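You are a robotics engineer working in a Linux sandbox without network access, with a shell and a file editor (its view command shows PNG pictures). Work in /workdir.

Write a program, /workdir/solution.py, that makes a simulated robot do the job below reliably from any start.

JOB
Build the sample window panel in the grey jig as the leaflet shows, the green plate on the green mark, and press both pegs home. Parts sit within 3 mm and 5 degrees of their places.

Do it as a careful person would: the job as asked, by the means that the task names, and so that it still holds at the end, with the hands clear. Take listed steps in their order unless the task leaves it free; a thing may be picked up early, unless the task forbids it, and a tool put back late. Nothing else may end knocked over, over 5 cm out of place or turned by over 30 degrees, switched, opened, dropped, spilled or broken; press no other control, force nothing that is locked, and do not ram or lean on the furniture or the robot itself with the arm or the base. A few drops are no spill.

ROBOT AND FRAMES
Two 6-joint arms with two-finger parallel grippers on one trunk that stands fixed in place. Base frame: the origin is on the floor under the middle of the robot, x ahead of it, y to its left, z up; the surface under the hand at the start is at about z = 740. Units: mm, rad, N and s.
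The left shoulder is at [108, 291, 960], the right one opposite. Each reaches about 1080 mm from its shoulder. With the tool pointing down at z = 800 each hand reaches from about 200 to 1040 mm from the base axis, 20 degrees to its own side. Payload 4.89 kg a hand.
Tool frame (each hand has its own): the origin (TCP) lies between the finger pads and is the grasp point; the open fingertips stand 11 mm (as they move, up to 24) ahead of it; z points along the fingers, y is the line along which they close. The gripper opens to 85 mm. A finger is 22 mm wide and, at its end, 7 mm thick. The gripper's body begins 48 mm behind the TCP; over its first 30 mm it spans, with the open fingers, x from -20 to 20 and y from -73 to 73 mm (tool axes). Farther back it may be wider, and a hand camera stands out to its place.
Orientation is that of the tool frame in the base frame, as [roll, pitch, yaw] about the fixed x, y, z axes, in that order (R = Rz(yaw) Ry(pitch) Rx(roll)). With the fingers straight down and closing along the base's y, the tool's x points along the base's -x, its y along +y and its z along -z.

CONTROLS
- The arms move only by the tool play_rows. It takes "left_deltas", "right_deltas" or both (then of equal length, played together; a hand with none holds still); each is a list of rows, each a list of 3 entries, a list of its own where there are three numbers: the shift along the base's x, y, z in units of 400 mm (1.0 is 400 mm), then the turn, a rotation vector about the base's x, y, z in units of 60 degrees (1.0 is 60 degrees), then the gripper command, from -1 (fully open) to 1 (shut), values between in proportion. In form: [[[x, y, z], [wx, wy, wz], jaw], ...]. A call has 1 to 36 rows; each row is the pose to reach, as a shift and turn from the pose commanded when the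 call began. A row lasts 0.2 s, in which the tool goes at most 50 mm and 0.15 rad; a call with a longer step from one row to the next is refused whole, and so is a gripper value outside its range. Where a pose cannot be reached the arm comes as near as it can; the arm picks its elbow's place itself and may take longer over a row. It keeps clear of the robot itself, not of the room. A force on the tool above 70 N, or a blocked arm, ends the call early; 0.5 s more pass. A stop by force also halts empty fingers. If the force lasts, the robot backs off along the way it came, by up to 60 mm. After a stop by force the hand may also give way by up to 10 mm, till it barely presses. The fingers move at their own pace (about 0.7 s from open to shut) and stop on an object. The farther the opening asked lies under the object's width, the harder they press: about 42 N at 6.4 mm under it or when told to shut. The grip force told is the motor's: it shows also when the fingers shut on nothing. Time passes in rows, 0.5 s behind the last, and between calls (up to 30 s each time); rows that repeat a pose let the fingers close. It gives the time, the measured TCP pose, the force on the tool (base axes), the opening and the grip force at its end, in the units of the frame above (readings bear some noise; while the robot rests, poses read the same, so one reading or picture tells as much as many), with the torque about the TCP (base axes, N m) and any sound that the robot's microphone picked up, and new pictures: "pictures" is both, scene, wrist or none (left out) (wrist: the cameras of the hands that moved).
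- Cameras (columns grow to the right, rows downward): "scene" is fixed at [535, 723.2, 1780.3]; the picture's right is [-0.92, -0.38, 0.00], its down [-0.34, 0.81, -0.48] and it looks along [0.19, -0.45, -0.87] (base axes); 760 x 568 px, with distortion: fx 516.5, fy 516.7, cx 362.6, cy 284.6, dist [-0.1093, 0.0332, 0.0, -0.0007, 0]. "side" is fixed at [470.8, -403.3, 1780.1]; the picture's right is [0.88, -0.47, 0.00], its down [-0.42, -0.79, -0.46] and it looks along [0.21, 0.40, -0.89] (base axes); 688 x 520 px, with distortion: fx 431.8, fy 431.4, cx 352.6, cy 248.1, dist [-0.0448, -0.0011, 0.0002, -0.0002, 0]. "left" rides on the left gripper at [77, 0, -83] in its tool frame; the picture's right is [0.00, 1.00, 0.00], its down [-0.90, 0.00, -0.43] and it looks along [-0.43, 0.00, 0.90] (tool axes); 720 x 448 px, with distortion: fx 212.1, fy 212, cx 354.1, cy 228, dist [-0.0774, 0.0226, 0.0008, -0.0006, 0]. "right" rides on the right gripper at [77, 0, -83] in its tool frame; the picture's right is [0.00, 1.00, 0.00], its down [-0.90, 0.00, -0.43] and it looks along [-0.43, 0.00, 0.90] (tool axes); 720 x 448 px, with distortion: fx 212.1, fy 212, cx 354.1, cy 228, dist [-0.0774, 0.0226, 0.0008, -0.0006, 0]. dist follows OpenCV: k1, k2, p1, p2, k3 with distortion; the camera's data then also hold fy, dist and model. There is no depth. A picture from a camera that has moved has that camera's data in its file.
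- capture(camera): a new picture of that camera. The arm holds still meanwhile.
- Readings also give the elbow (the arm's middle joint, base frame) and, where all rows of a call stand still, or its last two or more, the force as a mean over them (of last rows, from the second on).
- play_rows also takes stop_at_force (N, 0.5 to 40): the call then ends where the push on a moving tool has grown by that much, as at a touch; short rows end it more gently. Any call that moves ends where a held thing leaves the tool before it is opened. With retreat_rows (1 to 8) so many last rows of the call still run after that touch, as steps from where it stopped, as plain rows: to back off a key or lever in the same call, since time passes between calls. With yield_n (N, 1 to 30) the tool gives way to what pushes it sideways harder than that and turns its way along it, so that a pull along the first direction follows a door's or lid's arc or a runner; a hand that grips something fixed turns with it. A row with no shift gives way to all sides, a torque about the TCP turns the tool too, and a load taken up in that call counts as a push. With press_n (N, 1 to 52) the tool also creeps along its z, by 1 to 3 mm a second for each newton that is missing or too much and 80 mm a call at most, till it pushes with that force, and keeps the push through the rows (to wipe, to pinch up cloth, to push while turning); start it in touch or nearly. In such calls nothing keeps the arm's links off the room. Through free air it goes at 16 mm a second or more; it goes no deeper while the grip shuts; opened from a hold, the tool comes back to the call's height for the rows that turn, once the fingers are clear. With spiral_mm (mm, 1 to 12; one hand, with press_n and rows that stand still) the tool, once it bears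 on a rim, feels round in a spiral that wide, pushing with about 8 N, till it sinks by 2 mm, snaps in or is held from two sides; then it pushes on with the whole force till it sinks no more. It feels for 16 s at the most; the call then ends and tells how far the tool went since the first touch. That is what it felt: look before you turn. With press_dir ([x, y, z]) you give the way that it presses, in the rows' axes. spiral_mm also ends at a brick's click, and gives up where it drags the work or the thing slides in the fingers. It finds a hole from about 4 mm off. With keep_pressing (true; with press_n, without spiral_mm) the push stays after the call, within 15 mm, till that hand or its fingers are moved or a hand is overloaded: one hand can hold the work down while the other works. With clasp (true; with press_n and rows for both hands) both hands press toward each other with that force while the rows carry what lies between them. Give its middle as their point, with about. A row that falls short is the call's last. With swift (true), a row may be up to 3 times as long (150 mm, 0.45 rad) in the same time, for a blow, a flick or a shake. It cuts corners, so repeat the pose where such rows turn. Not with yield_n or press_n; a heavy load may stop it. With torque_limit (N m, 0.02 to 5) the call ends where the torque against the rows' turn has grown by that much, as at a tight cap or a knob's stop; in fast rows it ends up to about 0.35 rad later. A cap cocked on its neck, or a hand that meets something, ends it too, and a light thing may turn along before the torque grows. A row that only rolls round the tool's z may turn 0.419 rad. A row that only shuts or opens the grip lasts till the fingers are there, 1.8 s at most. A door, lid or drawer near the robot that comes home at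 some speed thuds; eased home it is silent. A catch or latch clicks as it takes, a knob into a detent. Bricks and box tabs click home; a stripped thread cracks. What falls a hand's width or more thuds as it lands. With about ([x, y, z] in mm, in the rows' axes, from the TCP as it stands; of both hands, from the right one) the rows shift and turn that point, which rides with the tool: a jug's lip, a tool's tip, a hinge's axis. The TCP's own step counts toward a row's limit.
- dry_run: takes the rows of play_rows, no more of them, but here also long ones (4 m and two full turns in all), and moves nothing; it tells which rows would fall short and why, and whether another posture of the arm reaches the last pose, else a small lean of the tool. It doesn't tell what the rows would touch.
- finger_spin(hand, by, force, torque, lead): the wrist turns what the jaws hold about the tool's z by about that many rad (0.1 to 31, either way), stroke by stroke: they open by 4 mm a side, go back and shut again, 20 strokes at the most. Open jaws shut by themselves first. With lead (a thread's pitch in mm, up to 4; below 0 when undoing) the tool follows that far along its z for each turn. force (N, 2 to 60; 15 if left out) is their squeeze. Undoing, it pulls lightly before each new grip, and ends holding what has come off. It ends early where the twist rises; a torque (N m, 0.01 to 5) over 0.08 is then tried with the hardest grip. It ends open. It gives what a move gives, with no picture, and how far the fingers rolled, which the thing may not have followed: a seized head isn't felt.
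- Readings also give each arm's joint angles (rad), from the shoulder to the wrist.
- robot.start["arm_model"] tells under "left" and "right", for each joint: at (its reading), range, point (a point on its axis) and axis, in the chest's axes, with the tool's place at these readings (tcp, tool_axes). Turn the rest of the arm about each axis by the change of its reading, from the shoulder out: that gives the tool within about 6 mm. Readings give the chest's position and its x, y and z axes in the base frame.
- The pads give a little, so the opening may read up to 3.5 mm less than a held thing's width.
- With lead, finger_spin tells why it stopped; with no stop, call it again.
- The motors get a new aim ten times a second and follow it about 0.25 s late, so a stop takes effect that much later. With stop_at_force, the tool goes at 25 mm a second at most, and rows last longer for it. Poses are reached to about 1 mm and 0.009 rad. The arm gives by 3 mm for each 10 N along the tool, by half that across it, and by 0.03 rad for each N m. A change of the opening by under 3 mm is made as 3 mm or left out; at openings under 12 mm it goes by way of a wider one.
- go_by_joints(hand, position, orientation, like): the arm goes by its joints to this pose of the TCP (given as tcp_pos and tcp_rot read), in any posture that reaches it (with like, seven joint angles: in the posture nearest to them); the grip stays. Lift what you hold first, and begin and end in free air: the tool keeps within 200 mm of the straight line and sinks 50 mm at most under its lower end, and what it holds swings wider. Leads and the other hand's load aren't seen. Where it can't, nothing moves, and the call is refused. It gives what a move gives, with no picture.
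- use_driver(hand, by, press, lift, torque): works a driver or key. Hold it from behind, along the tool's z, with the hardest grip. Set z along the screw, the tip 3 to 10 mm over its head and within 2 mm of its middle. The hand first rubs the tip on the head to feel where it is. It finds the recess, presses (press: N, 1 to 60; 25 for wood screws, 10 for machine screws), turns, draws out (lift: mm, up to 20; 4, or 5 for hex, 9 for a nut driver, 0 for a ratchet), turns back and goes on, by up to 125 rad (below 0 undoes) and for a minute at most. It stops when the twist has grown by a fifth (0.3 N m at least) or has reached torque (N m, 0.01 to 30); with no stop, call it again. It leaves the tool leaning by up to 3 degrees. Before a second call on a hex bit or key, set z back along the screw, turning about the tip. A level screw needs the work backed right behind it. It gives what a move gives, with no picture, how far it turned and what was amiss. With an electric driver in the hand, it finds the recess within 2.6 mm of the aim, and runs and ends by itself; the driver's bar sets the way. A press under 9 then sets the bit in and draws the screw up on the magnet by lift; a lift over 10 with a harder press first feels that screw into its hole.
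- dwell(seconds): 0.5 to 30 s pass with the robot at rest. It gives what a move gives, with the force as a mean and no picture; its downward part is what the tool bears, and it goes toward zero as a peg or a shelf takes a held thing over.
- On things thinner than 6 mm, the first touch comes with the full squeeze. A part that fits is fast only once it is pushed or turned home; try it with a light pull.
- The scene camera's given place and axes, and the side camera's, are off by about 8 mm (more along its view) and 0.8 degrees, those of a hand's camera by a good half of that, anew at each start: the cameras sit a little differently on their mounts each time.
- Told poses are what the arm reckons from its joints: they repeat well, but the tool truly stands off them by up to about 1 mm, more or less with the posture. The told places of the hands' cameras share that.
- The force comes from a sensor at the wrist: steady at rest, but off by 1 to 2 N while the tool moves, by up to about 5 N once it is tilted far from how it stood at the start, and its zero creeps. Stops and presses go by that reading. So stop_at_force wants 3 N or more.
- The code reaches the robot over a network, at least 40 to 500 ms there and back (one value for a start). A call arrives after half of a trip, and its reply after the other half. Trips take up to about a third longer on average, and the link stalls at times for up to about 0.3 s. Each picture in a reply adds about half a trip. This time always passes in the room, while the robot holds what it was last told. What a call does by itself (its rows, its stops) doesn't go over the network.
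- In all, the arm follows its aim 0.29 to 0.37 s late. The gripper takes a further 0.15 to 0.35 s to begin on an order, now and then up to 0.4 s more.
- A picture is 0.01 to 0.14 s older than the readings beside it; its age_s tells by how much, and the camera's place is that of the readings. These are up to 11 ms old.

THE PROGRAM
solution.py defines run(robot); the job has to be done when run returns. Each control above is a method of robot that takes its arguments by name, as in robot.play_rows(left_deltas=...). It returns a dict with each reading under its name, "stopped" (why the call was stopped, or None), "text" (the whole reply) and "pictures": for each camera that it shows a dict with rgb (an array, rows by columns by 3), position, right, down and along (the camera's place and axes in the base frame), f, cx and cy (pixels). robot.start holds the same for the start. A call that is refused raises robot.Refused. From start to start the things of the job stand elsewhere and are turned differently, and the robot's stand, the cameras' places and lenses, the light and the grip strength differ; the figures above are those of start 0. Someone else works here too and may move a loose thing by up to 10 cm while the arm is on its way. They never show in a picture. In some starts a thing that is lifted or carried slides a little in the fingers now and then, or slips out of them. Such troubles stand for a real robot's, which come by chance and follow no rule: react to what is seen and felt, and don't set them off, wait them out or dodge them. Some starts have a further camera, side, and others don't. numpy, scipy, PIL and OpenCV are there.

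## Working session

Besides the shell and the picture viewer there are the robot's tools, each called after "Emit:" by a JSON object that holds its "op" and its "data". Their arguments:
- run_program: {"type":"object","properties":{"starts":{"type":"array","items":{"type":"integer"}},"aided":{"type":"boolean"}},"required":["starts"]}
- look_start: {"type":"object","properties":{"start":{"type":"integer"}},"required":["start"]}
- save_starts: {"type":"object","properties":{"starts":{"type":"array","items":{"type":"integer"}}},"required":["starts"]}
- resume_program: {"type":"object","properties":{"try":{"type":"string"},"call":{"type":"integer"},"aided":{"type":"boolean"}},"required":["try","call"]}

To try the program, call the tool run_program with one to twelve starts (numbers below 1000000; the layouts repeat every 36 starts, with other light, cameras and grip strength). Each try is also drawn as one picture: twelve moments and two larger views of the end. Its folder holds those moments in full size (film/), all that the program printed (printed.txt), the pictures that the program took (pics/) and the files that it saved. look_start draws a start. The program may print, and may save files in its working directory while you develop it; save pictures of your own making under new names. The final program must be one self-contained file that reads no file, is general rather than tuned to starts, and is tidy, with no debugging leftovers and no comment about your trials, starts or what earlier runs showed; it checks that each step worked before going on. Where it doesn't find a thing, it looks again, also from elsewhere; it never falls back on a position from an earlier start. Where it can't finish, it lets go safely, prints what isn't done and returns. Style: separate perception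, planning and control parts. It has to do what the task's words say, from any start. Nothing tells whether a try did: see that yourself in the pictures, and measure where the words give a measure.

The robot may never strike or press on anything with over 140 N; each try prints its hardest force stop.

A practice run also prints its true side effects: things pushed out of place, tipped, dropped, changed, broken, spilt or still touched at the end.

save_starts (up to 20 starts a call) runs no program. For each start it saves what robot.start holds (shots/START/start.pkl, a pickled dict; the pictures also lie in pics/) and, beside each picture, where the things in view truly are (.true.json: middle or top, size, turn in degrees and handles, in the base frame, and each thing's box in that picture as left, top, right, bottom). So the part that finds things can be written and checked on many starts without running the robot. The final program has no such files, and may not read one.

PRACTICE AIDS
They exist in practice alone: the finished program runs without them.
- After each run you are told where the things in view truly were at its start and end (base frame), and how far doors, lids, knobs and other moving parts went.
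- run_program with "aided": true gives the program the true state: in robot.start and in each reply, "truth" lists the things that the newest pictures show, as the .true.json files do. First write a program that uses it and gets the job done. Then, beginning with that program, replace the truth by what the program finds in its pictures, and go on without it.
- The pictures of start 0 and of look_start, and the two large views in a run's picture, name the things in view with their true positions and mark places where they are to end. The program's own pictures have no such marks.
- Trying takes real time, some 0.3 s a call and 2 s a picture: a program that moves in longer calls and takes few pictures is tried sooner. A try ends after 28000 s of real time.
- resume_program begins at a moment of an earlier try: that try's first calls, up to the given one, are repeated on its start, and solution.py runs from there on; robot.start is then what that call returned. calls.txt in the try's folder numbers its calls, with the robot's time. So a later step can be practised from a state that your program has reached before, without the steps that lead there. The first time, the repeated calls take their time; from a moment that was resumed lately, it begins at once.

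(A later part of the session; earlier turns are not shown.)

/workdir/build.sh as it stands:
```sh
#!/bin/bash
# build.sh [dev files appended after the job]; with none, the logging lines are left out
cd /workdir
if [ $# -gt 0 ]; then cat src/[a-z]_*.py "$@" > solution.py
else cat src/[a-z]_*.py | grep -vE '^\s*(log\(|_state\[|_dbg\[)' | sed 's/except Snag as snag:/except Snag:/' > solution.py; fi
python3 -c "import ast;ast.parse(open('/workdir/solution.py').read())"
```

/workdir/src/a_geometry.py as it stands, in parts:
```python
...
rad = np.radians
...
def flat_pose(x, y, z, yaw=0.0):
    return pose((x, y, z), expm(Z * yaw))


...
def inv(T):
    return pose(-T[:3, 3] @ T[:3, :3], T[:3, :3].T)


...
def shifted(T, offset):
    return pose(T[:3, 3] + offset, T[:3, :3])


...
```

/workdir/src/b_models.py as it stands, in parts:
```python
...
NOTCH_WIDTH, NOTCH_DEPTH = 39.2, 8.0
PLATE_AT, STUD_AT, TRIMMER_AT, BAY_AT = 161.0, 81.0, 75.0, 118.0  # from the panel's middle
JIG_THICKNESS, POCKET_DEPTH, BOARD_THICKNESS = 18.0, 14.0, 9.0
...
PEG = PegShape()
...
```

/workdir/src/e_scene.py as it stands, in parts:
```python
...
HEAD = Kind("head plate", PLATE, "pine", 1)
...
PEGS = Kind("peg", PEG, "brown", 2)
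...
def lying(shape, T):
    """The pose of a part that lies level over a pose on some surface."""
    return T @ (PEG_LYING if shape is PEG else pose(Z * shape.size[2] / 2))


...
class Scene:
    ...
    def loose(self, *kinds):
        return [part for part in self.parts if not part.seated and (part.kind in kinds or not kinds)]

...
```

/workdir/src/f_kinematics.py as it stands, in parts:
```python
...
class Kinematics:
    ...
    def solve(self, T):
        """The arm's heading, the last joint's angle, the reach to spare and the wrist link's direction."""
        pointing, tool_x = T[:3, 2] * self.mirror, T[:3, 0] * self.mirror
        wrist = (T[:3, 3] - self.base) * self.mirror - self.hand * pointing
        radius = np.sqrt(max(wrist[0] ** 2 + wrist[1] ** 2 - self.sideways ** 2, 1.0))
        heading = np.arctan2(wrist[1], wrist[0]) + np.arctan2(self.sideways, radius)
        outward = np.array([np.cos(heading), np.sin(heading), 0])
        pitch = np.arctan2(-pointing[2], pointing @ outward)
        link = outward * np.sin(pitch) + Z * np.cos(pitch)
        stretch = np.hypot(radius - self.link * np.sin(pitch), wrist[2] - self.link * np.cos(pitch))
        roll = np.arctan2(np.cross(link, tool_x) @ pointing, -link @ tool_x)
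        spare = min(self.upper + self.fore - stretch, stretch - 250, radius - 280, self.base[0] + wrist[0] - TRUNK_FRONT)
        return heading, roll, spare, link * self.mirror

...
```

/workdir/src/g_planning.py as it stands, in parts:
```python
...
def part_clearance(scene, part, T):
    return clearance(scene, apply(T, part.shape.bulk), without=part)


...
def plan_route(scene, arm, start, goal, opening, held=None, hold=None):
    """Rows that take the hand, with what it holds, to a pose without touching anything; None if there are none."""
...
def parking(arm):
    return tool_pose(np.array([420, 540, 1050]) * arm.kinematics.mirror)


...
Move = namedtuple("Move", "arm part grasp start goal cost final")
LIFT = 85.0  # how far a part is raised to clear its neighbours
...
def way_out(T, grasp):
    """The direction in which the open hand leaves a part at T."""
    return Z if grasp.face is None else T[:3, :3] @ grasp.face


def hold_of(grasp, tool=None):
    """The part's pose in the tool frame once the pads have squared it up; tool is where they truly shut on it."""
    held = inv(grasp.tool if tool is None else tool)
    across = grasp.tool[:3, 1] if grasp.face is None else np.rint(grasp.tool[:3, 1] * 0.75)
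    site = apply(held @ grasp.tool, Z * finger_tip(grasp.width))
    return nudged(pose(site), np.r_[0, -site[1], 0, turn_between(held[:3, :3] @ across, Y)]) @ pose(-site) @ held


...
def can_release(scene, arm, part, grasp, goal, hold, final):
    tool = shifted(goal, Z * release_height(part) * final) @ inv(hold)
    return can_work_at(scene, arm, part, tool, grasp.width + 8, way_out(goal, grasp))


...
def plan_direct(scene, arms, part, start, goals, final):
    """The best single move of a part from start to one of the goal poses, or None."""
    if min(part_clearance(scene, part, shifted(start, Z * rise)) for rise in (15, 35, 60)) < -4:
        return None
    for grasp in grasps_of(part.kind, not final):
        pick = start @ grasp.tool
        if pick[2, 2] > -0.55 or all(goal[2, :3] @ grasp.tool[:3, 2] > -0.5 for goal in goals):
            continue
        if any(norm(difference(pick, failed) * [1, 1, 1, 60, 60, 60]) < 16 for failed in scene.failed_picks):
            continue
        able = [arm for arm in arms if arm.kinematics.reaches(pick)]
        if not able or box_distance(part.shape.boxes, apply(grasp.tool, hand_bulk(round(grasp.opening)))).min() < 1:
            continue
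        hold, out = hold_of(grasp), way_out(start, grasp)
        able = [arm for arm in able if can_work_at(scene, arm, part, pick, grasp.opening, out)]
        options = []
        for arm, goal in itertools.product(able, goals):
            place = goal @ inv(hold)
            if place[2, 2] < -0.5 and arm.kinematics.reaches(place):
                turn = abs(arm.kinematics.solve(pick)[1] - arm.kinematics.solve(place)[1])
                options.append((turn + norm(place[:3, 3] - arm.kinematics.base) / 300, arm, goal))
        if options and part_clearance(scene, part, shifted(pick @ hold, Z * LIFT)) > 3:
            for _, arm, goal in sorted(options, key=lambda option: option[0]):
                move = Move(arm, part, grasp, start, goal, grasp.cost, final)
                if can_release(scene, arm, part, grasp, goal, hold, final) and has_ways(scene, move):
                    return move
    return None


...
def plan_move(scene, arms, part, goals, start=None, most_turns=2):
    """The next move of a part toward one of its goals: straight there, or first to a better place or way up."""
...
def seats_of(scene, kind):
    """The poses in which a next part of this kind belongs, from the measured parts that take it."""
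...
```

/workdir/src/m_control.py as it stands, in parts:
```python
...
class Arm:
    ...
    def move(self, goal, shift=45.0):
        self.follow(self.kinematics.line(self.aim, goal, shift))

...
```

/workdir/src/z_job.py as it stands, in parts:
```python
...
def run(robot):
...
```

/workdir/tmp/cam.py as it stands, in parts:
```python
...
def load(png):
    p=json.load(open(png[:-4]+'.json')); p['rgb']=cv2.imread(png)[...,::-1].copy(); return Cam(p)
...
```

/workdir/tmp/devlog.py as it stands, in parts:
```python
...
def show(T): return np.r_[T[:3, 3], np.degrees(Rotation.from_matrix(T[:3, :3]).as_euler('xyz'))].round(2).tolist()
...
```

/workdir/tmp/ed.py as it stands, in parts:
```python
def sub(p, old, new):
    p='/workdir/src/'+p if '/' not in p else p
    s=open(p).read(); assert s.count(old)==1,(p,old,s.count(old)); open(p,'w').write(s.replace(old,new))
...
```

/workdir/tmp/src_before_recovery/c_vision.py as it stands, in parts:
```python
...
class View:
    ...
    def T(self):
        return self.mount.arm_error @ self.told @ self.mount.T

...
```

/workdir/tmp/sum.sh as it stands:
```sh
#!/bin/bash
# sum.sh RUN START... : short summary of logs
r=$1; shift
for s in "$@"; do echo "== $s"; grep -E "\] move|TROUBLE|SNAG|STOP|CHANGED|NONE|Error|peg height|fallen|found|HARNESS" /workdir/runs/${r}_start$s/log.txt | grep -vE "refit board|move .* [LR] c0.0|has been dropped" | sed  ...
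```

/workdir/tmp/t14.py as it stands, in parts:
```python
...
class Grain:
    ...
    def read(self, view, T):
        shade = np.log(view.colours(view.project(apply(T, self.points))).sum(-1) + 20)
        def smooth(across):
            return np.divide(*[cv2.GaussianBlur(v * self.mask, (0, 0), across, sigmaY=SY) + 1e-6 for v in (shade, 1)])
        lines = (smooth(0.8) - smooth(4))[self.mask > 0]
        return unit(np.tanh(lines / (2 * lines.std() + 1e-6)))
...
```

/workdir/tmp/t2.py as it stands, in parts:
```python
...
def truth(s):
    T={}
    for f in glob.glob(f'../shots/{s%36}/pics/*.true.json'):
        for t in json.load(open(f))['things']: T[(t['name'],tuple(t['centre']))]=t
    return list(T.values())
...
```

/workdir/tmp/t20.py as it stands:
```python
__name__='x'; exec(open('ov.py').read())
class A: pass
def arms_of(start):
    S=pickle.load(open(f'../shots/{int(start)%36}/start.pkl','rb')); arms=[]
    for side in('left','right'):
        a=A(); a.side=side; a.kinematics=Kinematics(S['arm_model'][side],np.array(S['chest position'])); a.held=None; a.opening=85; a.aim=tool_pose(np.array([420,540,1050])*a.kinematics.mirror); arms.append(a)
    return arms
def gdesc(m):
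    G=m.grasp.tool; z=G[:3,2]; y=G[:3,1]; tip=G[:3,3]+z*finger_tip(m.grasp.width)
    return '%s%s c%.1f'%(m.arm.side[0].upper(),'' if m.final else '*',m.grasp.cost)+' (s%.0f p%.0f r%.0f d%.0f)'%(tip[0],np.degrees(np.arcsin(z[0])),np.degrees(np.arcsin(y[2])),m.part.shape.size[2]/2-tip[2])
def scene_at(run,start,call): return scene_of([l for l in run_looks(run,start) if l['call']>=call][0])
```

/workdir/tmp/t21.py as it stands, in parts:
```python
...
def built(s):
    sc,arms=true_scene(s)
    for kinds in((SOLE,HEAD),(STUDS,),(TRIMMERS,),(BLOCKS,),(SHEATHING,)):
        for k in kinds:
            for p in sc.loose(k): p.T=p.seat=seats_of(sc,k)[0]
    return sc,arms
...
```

```bash
cd /workdir && grep -H "move peg" runs/*/log.txt | cut -c1-170 | head -20; ls runs | tail -40
```

```text
runs/019_start0/log.txt:[371] move peg L c0.0 (s-7 p52 r0 d11) [811.91, 699.13, 749.56, 0.0, 10.0, 95.25]
runs/019_start0/log.txt:[385] move peg L* c0.1 (s-13 p10 r-0 d20) [864.45, 681.17, 749.56, -0.0, 10.0, -160.39]
runs/019_start0/log.txt:[400] move peg L c1.5 (s-8 p45 r-0 d12) [495.31, 275.74, 749.56, 0.0, 10.0, 171.79]
runs/019_start26/log.txt:[428] move peg L c0.0 (s-7 p52 r0 d11) [705.48, 546.89, 748.6, 0.0, 10.0, 49.39]
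runs/019_start26/log.txt:[445] move peg L c2.8 (s-8 p38 r0 d14) [873.52, 650.17, 748.6, 0.0, 10.0, -92.81]
runs/020_start21/log.txt:[393] move peg L* c0.0 (s-13 p10 r0 d20) [936.5, 555.94, 749.01, 0.0, 10.0, 144.54]
runs/020_start21/log.txt:[408] move peg L c0.0 (s-7 p52 r0 d11) [494.45, 131.94, 749.01, 0.0, 10.0, 118.76]
runs/020_start21/log.txt:[426] move peg L* c7.1 (s2 p13 r10 d15) [961.36, 155.81, 749.01, 0.0, 10.0, 89.92]
runs/020_start21/log.txt:[445] move peg R c0.0 (s-7 p52 r0 d11) [491.44, 136.5, 749.01, 0.0, 10.0, 92.72]
010_start26
010_start27
010_start4
011_start26
012_start4
013_start4
014_start4
015_start4
016_start26
017_start26
018_start0
018_start21
018_start26
018_start28
018_start33
018_start4
018_start5
018_start8
019_start0
019_start26
019_start4
019_start8
020_start12
020_start21
020_start3
020_start33
020_start5
021_start21
022_start1
022_start10
022_start11
022_start13
022_start14
022_start15
022_start16
022_start17
022_start2
022_start6
022_start7
022_start9
```

```bash
cd /workdir/tmp; cat >> t21.py <<'EOF'
if 'map' in sys.argv:
  par=int(sys.argv[-1])
  for s in range(par,36,2):
    sc,arms=built(s); t0=time.time()
    for p,t in zip(sc.loose(PEGS),[t for t in truth(s) if 'peg' in t['name']]):
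      rel=np.array(t['centre'][:2])-sc.jig.T[:2,3]; bad=[]
      for yaw in range(0,360,20):
        p.T=lying(PEG,flat_pose(*t['centre'][:2],740,rad(yaw)))
        if not plan_move(sc,arms,p,seats_of(sc,PEGS)): bad.append(yaw)
      if bad: print(s,np.rint(rel),np.rint(t['centre'][:2]),bad,flush=True)
EOF
(timeout 570 python3 t21.py map 0 > m0.txt &  timeout 570 python3 t21.py map 1 > m1.txt; wait); cat m0.txt m1.txt
```

```text
22 [188. 488.] [918. 648.] [20, 40, 60, 80, 100, 120, 220, 240, 280, 300]
9 [141. 400.] [821. 360.] [0, 20, 40, 60, 100, 120, 140, 160, 180, 200, 220, 240, 280, 300, 320, 340]
21 [232. 146.] [962. 156.] [140, 160, 180, 200, 220, 240]
```

```bash
cd /workdir/tmp; ls ../shots/9/pics; cat > t22.py <<'EOF'
__name__='x'; exec(open('t2.py').read())
ims=[]
for s in (9,22,21,13,19):
  for t in truth(s):
    if 'peg' in t['name']: print(s,t)
  for cam in ('scene','left'):
    f=f'../shots/{s}/pics/000_{cam}.png'; im=cv2.imread(f); tr=json.load(open(f.replace('.png','.true.json')))
    for t in tr['things']:
        if 'peg' in t['name']:
            b=t['box'] if 'box' in t else None
            cx,cy=int((b[0]+b[2])/2),int((b[1]+b[3])/2); pad=cv2.copyMakeBorder(im,60,60,60,60,0)
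            c=cv2.resize(pad[cy+20:cy+100,cx+20:cx+100],None,fx=3.5,fy=3.5,interpolation=cv2.INTER_CUBIC); cv2.putText(c,f'{s} {cam}',(5,20),0,0.6,(0,255,255),2); ims.append(c)
while len(ims)%5: ims.append(ims[0]*0)
cv2.imwrite('a.png',np.vstack([np.hstack(ims[i:i+5]) for i in range(0,len(ims),5)]))
EOF
python3 t22.py | cut -c1-250
```

```text
000_left.json
000_left.png
000_left.true.json
000_right.json
000_right.png
000_right.true.json
000_scene.json
000_scene.png
000_scene.true.json
000_side.json
000_side.png
000_side.true.json
9 {'name': 'oak peg', 'centre': [893.0, 269.0, 749.0], 'size': [21.0, 21.0, 41.0], 'yaw': 17.0, 'tilt': 80, 'foot_top_z': [733.0, 765.0], 'box': [391, 317, 406, 328]}
9 {'name': 'oak peg', 'centre': [821.0, 360.0, 749.0], 'size': [21.0, 21.0, 41.0], 'yaw': 110.0, 'tilt': 80, 'foot_top_z': [733.0, 765.0], 'box': [430, 295, 437, 305]}
22 {'name': 'oak peg', 'centre': [918.0, 648.0, 749.0], 'size': [21.0, 21.0, 41.0], 'yaw': 21.0, 'tilt': 80, 'foot_top_z': [733.0, 765.0], 'box': [426, 325, 439, 334]}
22 {'name': 'oak peg', 'centre': [1088.0, 535.0, 749.0], 'size': [21.0, 21.0, 41.0], 'yaw': -141.0, 'tilt': 80, 'foot_top_z': [735.0, 763.0], 'box': [371, 367, 385, 381]}
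21 {'name': 'oak peg', 'centre': [962.0, 156.0, 749.0], 'size': [21.0, 21.0, 41.0], 'yaw': 129.0, 'tilt': 80, 'foot_top_z': [734.0, 764.0], 'box': [309, 350, 328, 360]}
21 {'name': 'oak peg', 'centre': [938.0, 555.0, 749.0], 'size': [21.0, 21.0, 41.0], 'yaw': 98.0, 'tilt': 80, 'foot_top_z': [733.0, 765.0]}Traceback (most recent call last):
  File "/workdir/tmp/t22.py", line 11, in <module>
    cx,cy=int((b[0]+b[2])/2),int((b[1]+b[3])/2); pad=cv2.copyMakeBorder(im,60,60,60,60,0)
               ~^^^
TypeError: 'NoneType' object is not subscriptable
```

View /workdir/tmp/a.png

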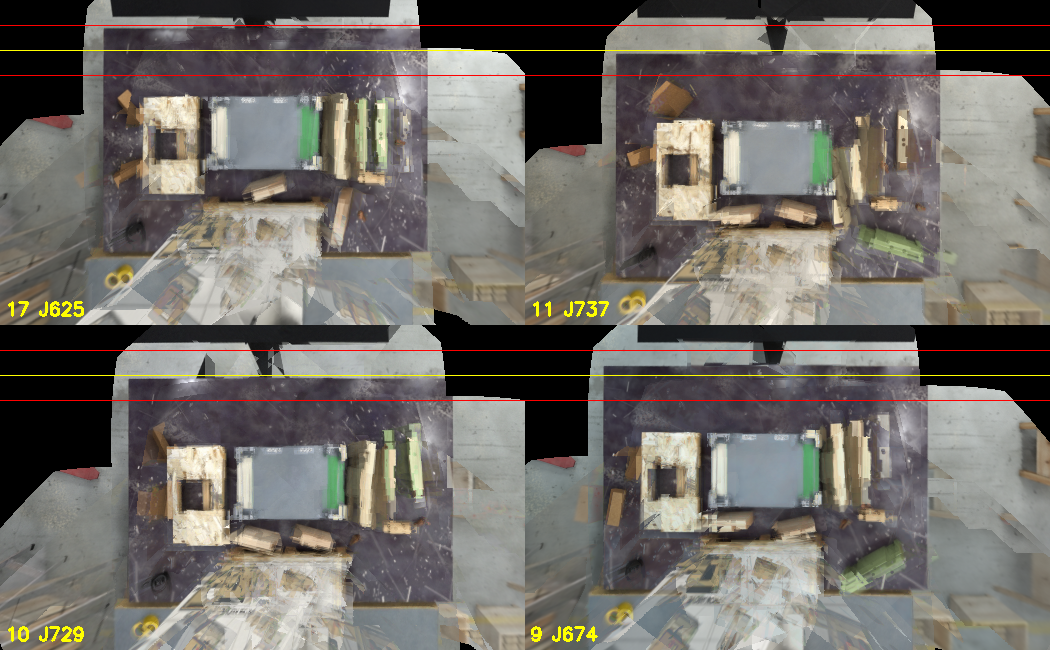

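```bash
cd /workdir/tmp; sed -i "s/        if 'peg' in t\['name'\]:$/        if 'peg' in t['name'] and t.get('box'):/; s/if 'peg' in t\['name'\]: print(s,t)/pass/; s/for s in (9,22,21,13,19)/for s in (9,22,21)/" t22.py; python3 t22.py | cut -c1-250; ls ../runs/022_start9/pics | head -30
```

```text
000_left.json
000_left.png
000_right.json
000_right.png
000_scene.json
000_scene.png
000_side.json
000_side.png
003_left.json
003_left.png
006_left.json
006_left.png
008_left.json
008_left.png
011_left.json
011_left.png
013_left.json
013_left.png
016_left.json
016_left.png
018_left.json
018_left.png
021_left.json
021_left.png
023_left.json
023_left.png
027_right.json
027_right.png
029_right.json
029_right.png
```

View /workdir/tmp/a.png

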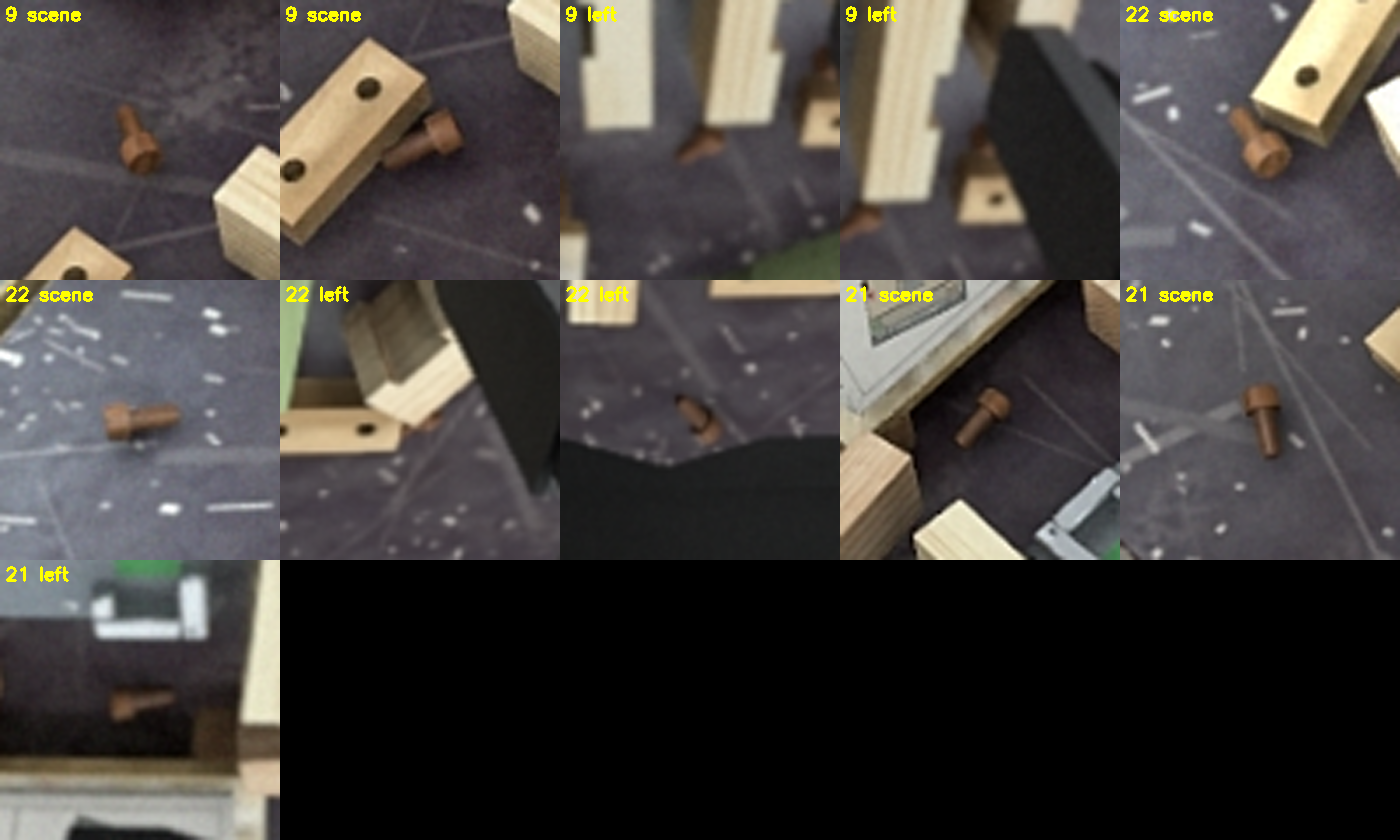

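```bash
cd /workdir; tmp/sum.sh 022 14 | tail -20; cd tmp; cat > t23.py <<'EOF'
__name__='x'; exec(open('t20.py').read())
import cProfile,pstats
call=int(sys.argv[1])
sc=scene_at('022','14',call); arms=arms_of(14)
for p in sc.parts: print(p.kind.name,show(p.T),p.seated)
EOF
python3 t23.py 100
```

```text
== 14
[39] TROUBLE the sole plate is not where it was
[52] found sole plate [596.7 585.4 771.9 0.0 0.0 178.3]
[65] HARNESS DROP 2 19 [668.7 57.3 873.1 0.3 -0.1 15.5]
[78] fallen head plate 0.8 [642.8 138.9 776.8 -88.4 0.1 27.0]
[78] found head plate [642.8 138.9 776.8 -88.4 0.1 27.0]
[80] move head plate L* c5.7 (s0 p34 r90 d32) [640.1 137.6 778.0 -88.7 0.0 26.8]
[91] TROUBLE the right arm has no free way
[104] TROUBLE the right arm has no free way
[117] TROUBLE the right arm has no free way
[130] TROUBLE the right arm has no free way
[143] TROUBLE the right arm has no free way
[156] TROUBLE the right arm has no free way
[169] TROUBLE the right arm has no free way
[182] TROUBLE the right arm has no free way
[195] TROUBLE the right arm has no free way
[208] TROUBLE the right arm has no free way
[221] TROUBLE the right arm has no free way
[234] TROUBLE the right arm has no free way
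[247] TROUBLE the right arm has no free way
board [ 724.04 -169.15  776.91    0.      0.      0.04] False
stud [678.14 486.22 771.91   0.     0.    -0.18] False
stud [705.43 421.8  771.91   0.     0.    -0.02] False
trimmer [860.07  27.8  771.91   0.     0.   100.99] False
trimmer [987.13 554.23 771.91   0.     0.    92.88] False
insulation block [ 730.9  -355.24  770.91    0.      0.      2.1 ] False
insulation block [ 874.53 -365.1   770.91    0.      0.    169.76] False
peg stand [854.19 586.07 754.41   0.     0.    89.99] False
sole plate [598.1  583.8  771.91   0.     0.   178.34] False
head plate [443.91 160.81 860.41  26.99  90.   177.08] False
```

```bash
cd /workdir/tmp; cat > t23.py <<'EOF'
__name__='x'; exec(open('t20.py').read())
import cProfile,pstats
sc=scene_at('022','14',100); arms=arms_of(14)
p=sc.loose(HEAD)[0]
def go():
  for i in range(4):
    t=time.time(); m=plan_move(sc,arms,p,seats_of(sc,p.kind))
    print('%.1fs'%(time.time()-t), m and gdesc(m), m and show(m.goal))
    if not m or m.final: break
    p.T=m.goal
cProfile.run('go()','prof.out'); pstats.Stats('prof.out').sort_stats('cumtime').print_stats(14)
EOF
python3 t23.py | cut -c1-150
```

```text
71.7s L* c5.7 (s0 p34 r90 d32) [443.74 280.81 860.41  86.99  90.   177.08]
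0.4s L* c5.7 (s0 p34 r0 d28) [443.74 280.81 771.91   0.     0.    60.08]
0.2s R c0.0 (s0 p0 r0 d28) [679.15   0.16 789.91   0.     0.     0.08]
Sat Dec 26 12:59:36 2026    prof.out

         69858477 function calls (69113418 primitive calls) in 72.342 seconds

   Ordered by: cumulative time
   List reduced from 278 to 14 due to restriction <14>

   ncalls  tottime  percall  cumtime  percall filename:lineno(function)
        1    0.000    0.000   72.352   72.352 {built-in method builtins.exec}
        1    0.000    0.000   72.352   72.352 <string>:1(<module>)
        1    0.000    0.000   72.352   72.352 /workdir/tmp/t23.py:5(go)
      8/3    0.000    0.000   72.341   24.114 /workdir/src/g_planning.py:212(plan_move)
       11    0.072    0.007   72.198    6.563 /workdir/src/g_planning.py:158(plan_direct)
774024/29032    0.605    0.000   70.852    0.002 {built-in method builtins.all}
      358    0.013    0.000   68.364    0.191 /workdir/src/g_planning.py:147(has_ways)
      732    0.006    0.000   68.178    0.093 /workdir/src/g_planning.py:155(<genexpr>)
      374    0.123    0.000   68.172    0.182 /workdir/src/g_planning.py:40(plan_route)
     6732    0.083    0.000   41.762    0.006 /workdir/src/g_planning.py:46(waypoint)
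   502592   15.437    0.000   41.634    0.000 /workdir/src/f_kinematics.py:26(solve)
     6732    0.910    0.000   41.415    0.006 /workdir/src/g_planning.py:31(within_reach)
```

```bash
cd /workdir/tmp; cat > t23.py <<'EOF'
__name__='x'; exec(open('t20.py').read())
sc=scene_at('022','14',100); arms=arms_of(14)
p=sc.loose(HEAD)[0]
import collections
C=collections.Counter()
def has_ways(scene, move):
    arm, part, grasp = move[:3]
    hold = hold_of(grasp)
    pick, place = move.start @ grasp.tool, move.goal @ inv(hold)
    ways = ((parking(arm), shifted(pick, way_out(move.start, grasp) * LIFT), grasp.opening),
            (shifted(pick, Z * LIFT), shifted(place, Z * LIFT), grasp.width, part, hold),
            (shifted(place, way_out(move.goal, grasp) * LIFT), parking(arm), grasp.opening))
    for i,way in enumerate(ways):
        if plan_route(scene, arm, *way) is None:
            key=(i,gdesc(move),tuple(np.rint(show(way[1]))) if i==0 else '')
            C[key]+=1
            if C[key]==1: print(key, arm.kinematics.solve(way[1])[:3],flush=True)
            if sum(C.values())>60: raise SystemExit
            return False
    return True
m=plan_move(sc,arms,p,seats_of(sc,p.kind))
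EOF
python3 t23.py | cut -c1-250 | sed 's/np.float64//g'
```

```text
(0, 'R* c5.7 (s0 p34 r0 d28)', ((390.0), (254.0), (873.0), (180.0), (-56.0), (-60.0))) ((-1.1530862337806924), (-0.6562775393181193), (9.453573937310239))
(0, 'R* c5.7 (s0 p34 r0 d28)', ((390.0), (254.0), (873.0), (-180.0), (56.0), (120.0))) ((-1.1530862337806924), (2.485315114271674), (9.453573937310239))
(0, 'R* c6.7 (s0 p34 r0 d28)', ((390.0), (254.0), (873.0), (180.0), (-56.0), (-60.0))) ((-1.1530862337806924), (-0.6562775393181193), (9.453573937310239))
(0, 'R* c6.7 (s0 p34 r0 d28)', ((390.0), (254.0), (873.0), (-180.0), (56.0), (120.0))) ((-1.1530862337806924), (2.485315114271674), (9.453573937310239))
(0, 'R* c7.0 (s-18 p34 r0 d28)', ((390.0), (254.0), (891.0), (180.0), (-56.0), (-60.0))) ((-1.1530861363110907), (-0.6562776384243404), (9.453664403292692))
(0, 'R* c7.0 (s-18 p34 r0 d28)', ((390.0), (254.0), (891.0), (-180.0), (56.0), (120.0))) ((-1.1530861363110907), (2.485315015165453), (9.453664403292692))
```

```bash
cd /workdir/tmp; cat ed.py; cat > e1.py <<'EOF'
from ed import *
sub('g_planning','''def has_ways(scene, move):
    """Whether the hand can come from its parking place, carry the part, and go back."""
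    arm, part, grasp = move[:3]
    hold = hold_of(grasp)
    pick, place = move.start @ grasp.tool, move.goal @ inv(hold)
    ways = ((parking(arm), shifted(pick, way_out(move.start, grasp) * LIFT), grasp.opening),
            (shifted(pick, Z * LIFT), shifted(place, Z * LIFT), grasp.width, part, hold),
            (shifted(place, way_out(move.goal, grasp) * LIFT), parking(arm), grasp.opening))
    return all(plan_route(scene, arm, *way) is not None for way in ways)
''','''def can_come_to(scene, arm, grasp, T):
    """Whether the open hand has a way between its parking place and a part at T."""
    hover = shifted(T @ grasp.tool, way_out(T, grasp) * LIFT)
    return plan_route(scene, arm, parking(arm), hover, grasp.opening) is not None


def can_carry(scene, move):
    arm, part, grasp = move[:3]
    hold = hold_of(grasp)
    ends = [shifted(tool, Z * LIFT) for tool in (move.start @ grasp.tool, move.goal @ inv(hold))]
    return (can_release(scene, arm, part, grasp, move.goal, hold, move.final)
            and plan_route(scene, arm, *ends, grasp.width, part, hold) is not None and can_come_to(scene, arm, grasp, move.goal))
''')
sub('g_planning','''        if options and part_clearance(scene, part, shifted(pick @ hold, Z * LIFT)) > 3:
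            for _, arm, goal in sorted(options, key=lambda option: option[0]):
                move = Move(arm, part, grasp, start, goal, grasp.cost, final)
                if can_release(scene, arm, part, grasp, goal, hold, final) and has_ways(scene, move):
                    return move
''','''        if options and part_clearance(scene, part, shifted(pick @ hold, Z * LIFT)) > 3:
            able = [arm for arm in {option[1] for option in options} if can_come_to(scene, arm, grasp, start)]
            for _, arm, goal in sorted(options, key=lambda option: option[0]):
                move = Move(arm, part, grasp, start, goal, grasp.cost, final)
                if arm in able and can_carry(scene, move):
                    return move
''')
sub('f_kinematics','roll = np.arctan2(np.cross(link, tool_x) @ pointing, -link @ tool_x)','roll = np.arctan2(link @ (T[:3, 1] * self.mirror) * self.mirror[1] * -1, -link @ tool_x)')
EOF
python3 - <<'EOF'
import numpy as np
from scipy.spatial.transform import Rotation as R
for m in (1,-1):
  M=np.array([1,m,1.]); T=R.random().as_matrix(); link=np.random.randn(3)
  print(np.cross(link,T[:,0]*M)@(T[:,2]*M), -m*link@(T[:,1]*M))
EOF
```

```text
def sub(p, old, new):
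    p='/workdir/src/'+p if '/' not in p else p
    s=open(p).read(); assert s.count(old)==1,(p,old,s.count(old)); open(p,'w').write(s.replace(old,new))
def between(p, a, b, new):
    p='/workdir/src/'+p if '/' not in p else p
    s=open(p).read(); assert s.count(a)==1,(a,s.count(a)); i=s.index(a); j=s.index(b,i) if b else len(s); open(p,'w').write(s[:i]+new+s[j:])
0.1071829979335651 0.10718299793356512
-0.36359957723279734 -0.3635995772327973
```

```bash
cd /workdir/tmp; sed -i "s/sub('g_planning'/sub('g_planning.py'/; /^sub('f_kinematics'/d" e1.py; cat >> e1.py <<'EOF'
sub('f_kinematics.py','roll = np.arctan2(np.cross(link, tool_x) @ pointing, -link @ tool_x)','roll = np.arctan2(-self.mirror[1] * link @ tool_y, -link @ tool_x)')
sub('f_kinematics.py','pointing, tool_x = T[:3, 2] * self.mirror, T[:3, 0] * self.mirror','tool_x, tool_y, pointing = T[:3, :3].T * self.mirror')
sub('b_models.py','PLATE_AT, STUD_AT, TRIMMER_AT, BAY_AT = 161.0, 81.0, 75.0, 118.0','PLATE_AT, STUD_AT, TRIMMER_AT = 161.0, 81.0, 75.0')
EOF
python3 e1.py; cat > t23.py <<'EOF'
__name__='x'; exec(open('t20.py').read())
sc=scene_at('022','14',100); arms=arms_of(14)
p=sc.loose(HEAD)[0]
for i in range(4):
    t=time.time(); m=plan_move(sc,arms,p,seats_of(sc,p.kind))
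    print('%.1fs'%(time.time()-t), m and gdesc(m), m and show(m.goal))
    if not m or m.final: break
    p.T=m.goal
EOF
python3 t23.py; python3 t8.py planonly | cut -c1-200 | tail -36
```

```text
4.1s L* c5.7 (s0 p34 r90 d32) [443.74 280.81 860.41  86.99  90.   177.08]
0.3s L* c5.7 (s0 p34 r0 d28) [443.74 280.81 771.91   0.     0.    60.08]
0.1s R c0.0 (s0 p0 r0 d28) [679.15   0.16 789.91   0.     0.     0.08]
0 3s trim L c1.3 (s0 p8 r0 d28) | insu R* c0.0 | peg L c0.1 (s-7 p52 r-0 d11) | peg L c4.0 (s-9 p32 r0 d15)
1 2s 
2 2s stud L c4.0 (s0 p24 r0 d28) | trim R c4.0 (s18 p-16 r0 d28) | insu R c1.3 (s18 p0 r0 d11)
3 2s peg L c4.0 (s-9 p32 r0 d15)
4 2s peg L c0.1 (s-7 p52 r-0 d11)
5 2s sole L c2.6 (s18 p-8 r0 d28) | trim R c1.3 (s18 p0 r0 d28) | insu R c1.3 (s-18 p0 r0 d11)
6 2s trim L c1.3 (s18 p0 r0 d28) | peg L* c2.0 (s1 p10 r-10 d17) | peg R c4.0 (s-9 p32 r0 d15)
7 3s head L* c3.2 (s0 p0 r-8 d28) | peg L c0.1 (s-7 p52 r-0 d11)
8 2s trim R c2.5 (s0 p0 r0 d16) | peg L* c0.0 | peg R c1.5 (s-8 p45 r-0 d12)
9 3s sole L c5.3 (s18 p-24 r0 d28) | stud R c2.5 (s0 p0 r0 d16) | trim L c1.0 (s0 p0 r0 d28) | peg L c4.1 (s-9 p32 r-0 d15) | FAIL peg
10 4s trim R c5.3 (s18 p-24 r0 d28) | insu R* c0.0 | peg L c1.4 (s-8 p45 r0 d12) | peg L* c2.0 (s1 p10 r-10 d17)
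11 4s sole L* c8.8 (s0 p0 r-22 d28) | trim R c4.0 (s0 p-24 r0 d28) | trim L* c3.2 (s0 p0 r-8 d28) | peg L* c0.0 | peg R c2.9 (s-8 p38 r-0 d14)
12 2s trim R c1.3 (s0 p8 r0 d28) | peg L* c1.0 (s-16 p-2 r0 d18) | peg R c1.5 (s-8 p45 r-0 d12)
13 2s insu R c1.3 (s-18 p0 r0 d11) | peg L c1.4 (s-8 p45 r0 d12)
14 3s trim L* c3.2 (s0 p0 r-8 d28) | insu R* c0.0 | peg L* c0.0 | peg L c2.9 (s-8 p38 r-0 d14)
15 3s stud L* c4.5 (s-18 p0 r-8 d28) | trim R c2.7 (s0 p-16 r0 d28) | insu R c1.3 (s-18 p0 r0 d11) | peg L c4.0 (s-9 p32 r0 d15)
16 2s trim L c1.0 (s0 p0 r0 d28) | peg L c2.8 (s-8 p38 r0 d14)
17 2s peg L* c1.1 (s-16 p-2 r-0 d18) | peg R c1.5 (s-8 p45 r-0 d12)
18 3s trim L c2.7 (s0 p16 r0 d28) | trim R* c10.3 (s18 p-35 r7 d28) | insu R* c0.0 | peg L* c0.0 | peg R c1.5 (s-8 p45 r-0 d12)
19 4s trim R c8.7 (s36 p-16 r0 d16) | insu R* c0.0 | peg L* c0.0
20 3s trim R c1.3 (s18 p0 r0 d28) | insu R c1.3 (s-18 p0 r0 d11) | peg L c1.4 (s-8 p45 r0 d12) | peg L* c1.0 (s-16 p-2 r0 d18) | peg R c1.5 (s-8 p45 r-0 d12)
21 4s trim L c1.3 (s-18 p0 r0 d28) | trim R* c6.5 (s0 p-20 r8 d28) | peg L* c0.0 | FAIL peg
22 4s trim L c7.8 (s-18 p24 r0 d16) | insu R* c0.0 | peg L c1.3 (s-7 p58 r-0 d10) | peg L* c2.0 (s1 p10 r-10 d17)
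23 3s stud L* c3.2 (s0 p0 r-8 d28) | trim L c1.0 (s0 p0 r0 d28) | trim L c2.6 (s-18 p8 r0 d28) | insu R* c0.0 | peg L* c0.0 | peg L c2.9 (s-8 p38 r-0 d14)
24 2s trim R c1.3 (s18 p0 r0 d28) | insu R c1.3 (s-18 p0 r0 d11)
25 3s trim L c4.0 (s0 p24 r0 d28) | insu R c2.6 (s-18 p8 r0 d11) | peg L* c4.0 (s0 p9 r-10 d13)
26 2s insu R c1.3 (s-18 p0 r0 d11)
27 2s peg L c0.1 (s-7 p52 r-0 d11) | peg L c0.1 (s-7 p52 r-0 d11)
28 4s head L c2.6 (s18 p-8 r0 d28) | trim L c1.3 (s0 p8 r0 d28) | trim L* c5.7 (s0 p34 r0 d28) | insu R c1.3 (s-18 p0 r0 d11) | peg L* c3.8 (s-21 p-35 r0 d13)
29 4s trim R c9.1 (s36 p-24 r0 d16) | insu R c2.6 (s18 p-8 r0 d11) | peg L* c2.0 (s1 p10 r-10 d17)
30 2s sole L c1.0 (s0 p0 r0 d28) | trim L c4.0 (s18 p16 r0 d28) | insu R c1.3 (s0 p8 r0 d11)
31 3s stud L c2.3 (s0 p-8 r0 d28) | peg L* c0.0 | peg R c1.5 (s-8 p45 r-0 d12)
32 7s trim L* c6.7 (s0 p0 r-8 d16) | insu R* c0.0 | peg L* c0.0 | peg L c1.5 (s-8 p45 r-0 d12) | peg L* c2.9 (s-20 p-25 r0 d15)
33 4s head L c2.7 (s0 p16 r0 d28) | stud L c2.6 (s18 p-8 r0 d28) | trim R* c4.5 (s-18 p0 r-8 d28) | trim L* c8.8 (s0 p0 r-22 d28)
34 3s trim L c1.3 (s0 p-8 r0 d28) | trim R c1.3 (s0 p-8 r0 d28) | insu R c1.3 (s-18 p0 r0 d11) | peg L* c2.0 (s-18 p-14 r0 d16)
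35 3s trim R* c7.3 (s-18 p0 r-15 d28) | insu R c1.3 (s-18 p0 r0 d11) | peg L* c1.0 (s-16 p-2 r0 d18) | peg R c1.5 (s-8 p45 r-0 d12)
```

```bash
cd /workdir; cat > tmp/cfg.py <<'EOF'

_SEED = 1
_CHANCE = {"sole": 0.04, "head": 0.04, "stud": 0.06, "trim": 0.08, "insu": 0.08, "boar": 0.35, "peg": 0.3}
EOF
./build.sh tmp/devlog.py tmp/cfg.py tmp/drops.py; python3 tmp/lint.py | tail
```

```text
undefined {}
unknown attrs {'arm': 1733, 'goal': 1739, 'final': 1975, 'face': 1277, 'width': 1302, 'grasp': 1703, 'cost': 2212, 'SIDEWAYS': 571, '_replace': 1993, 'GRAIN_STEPS': 581, 'start': 1314}
unused []
long lines 15 lines 2296
```

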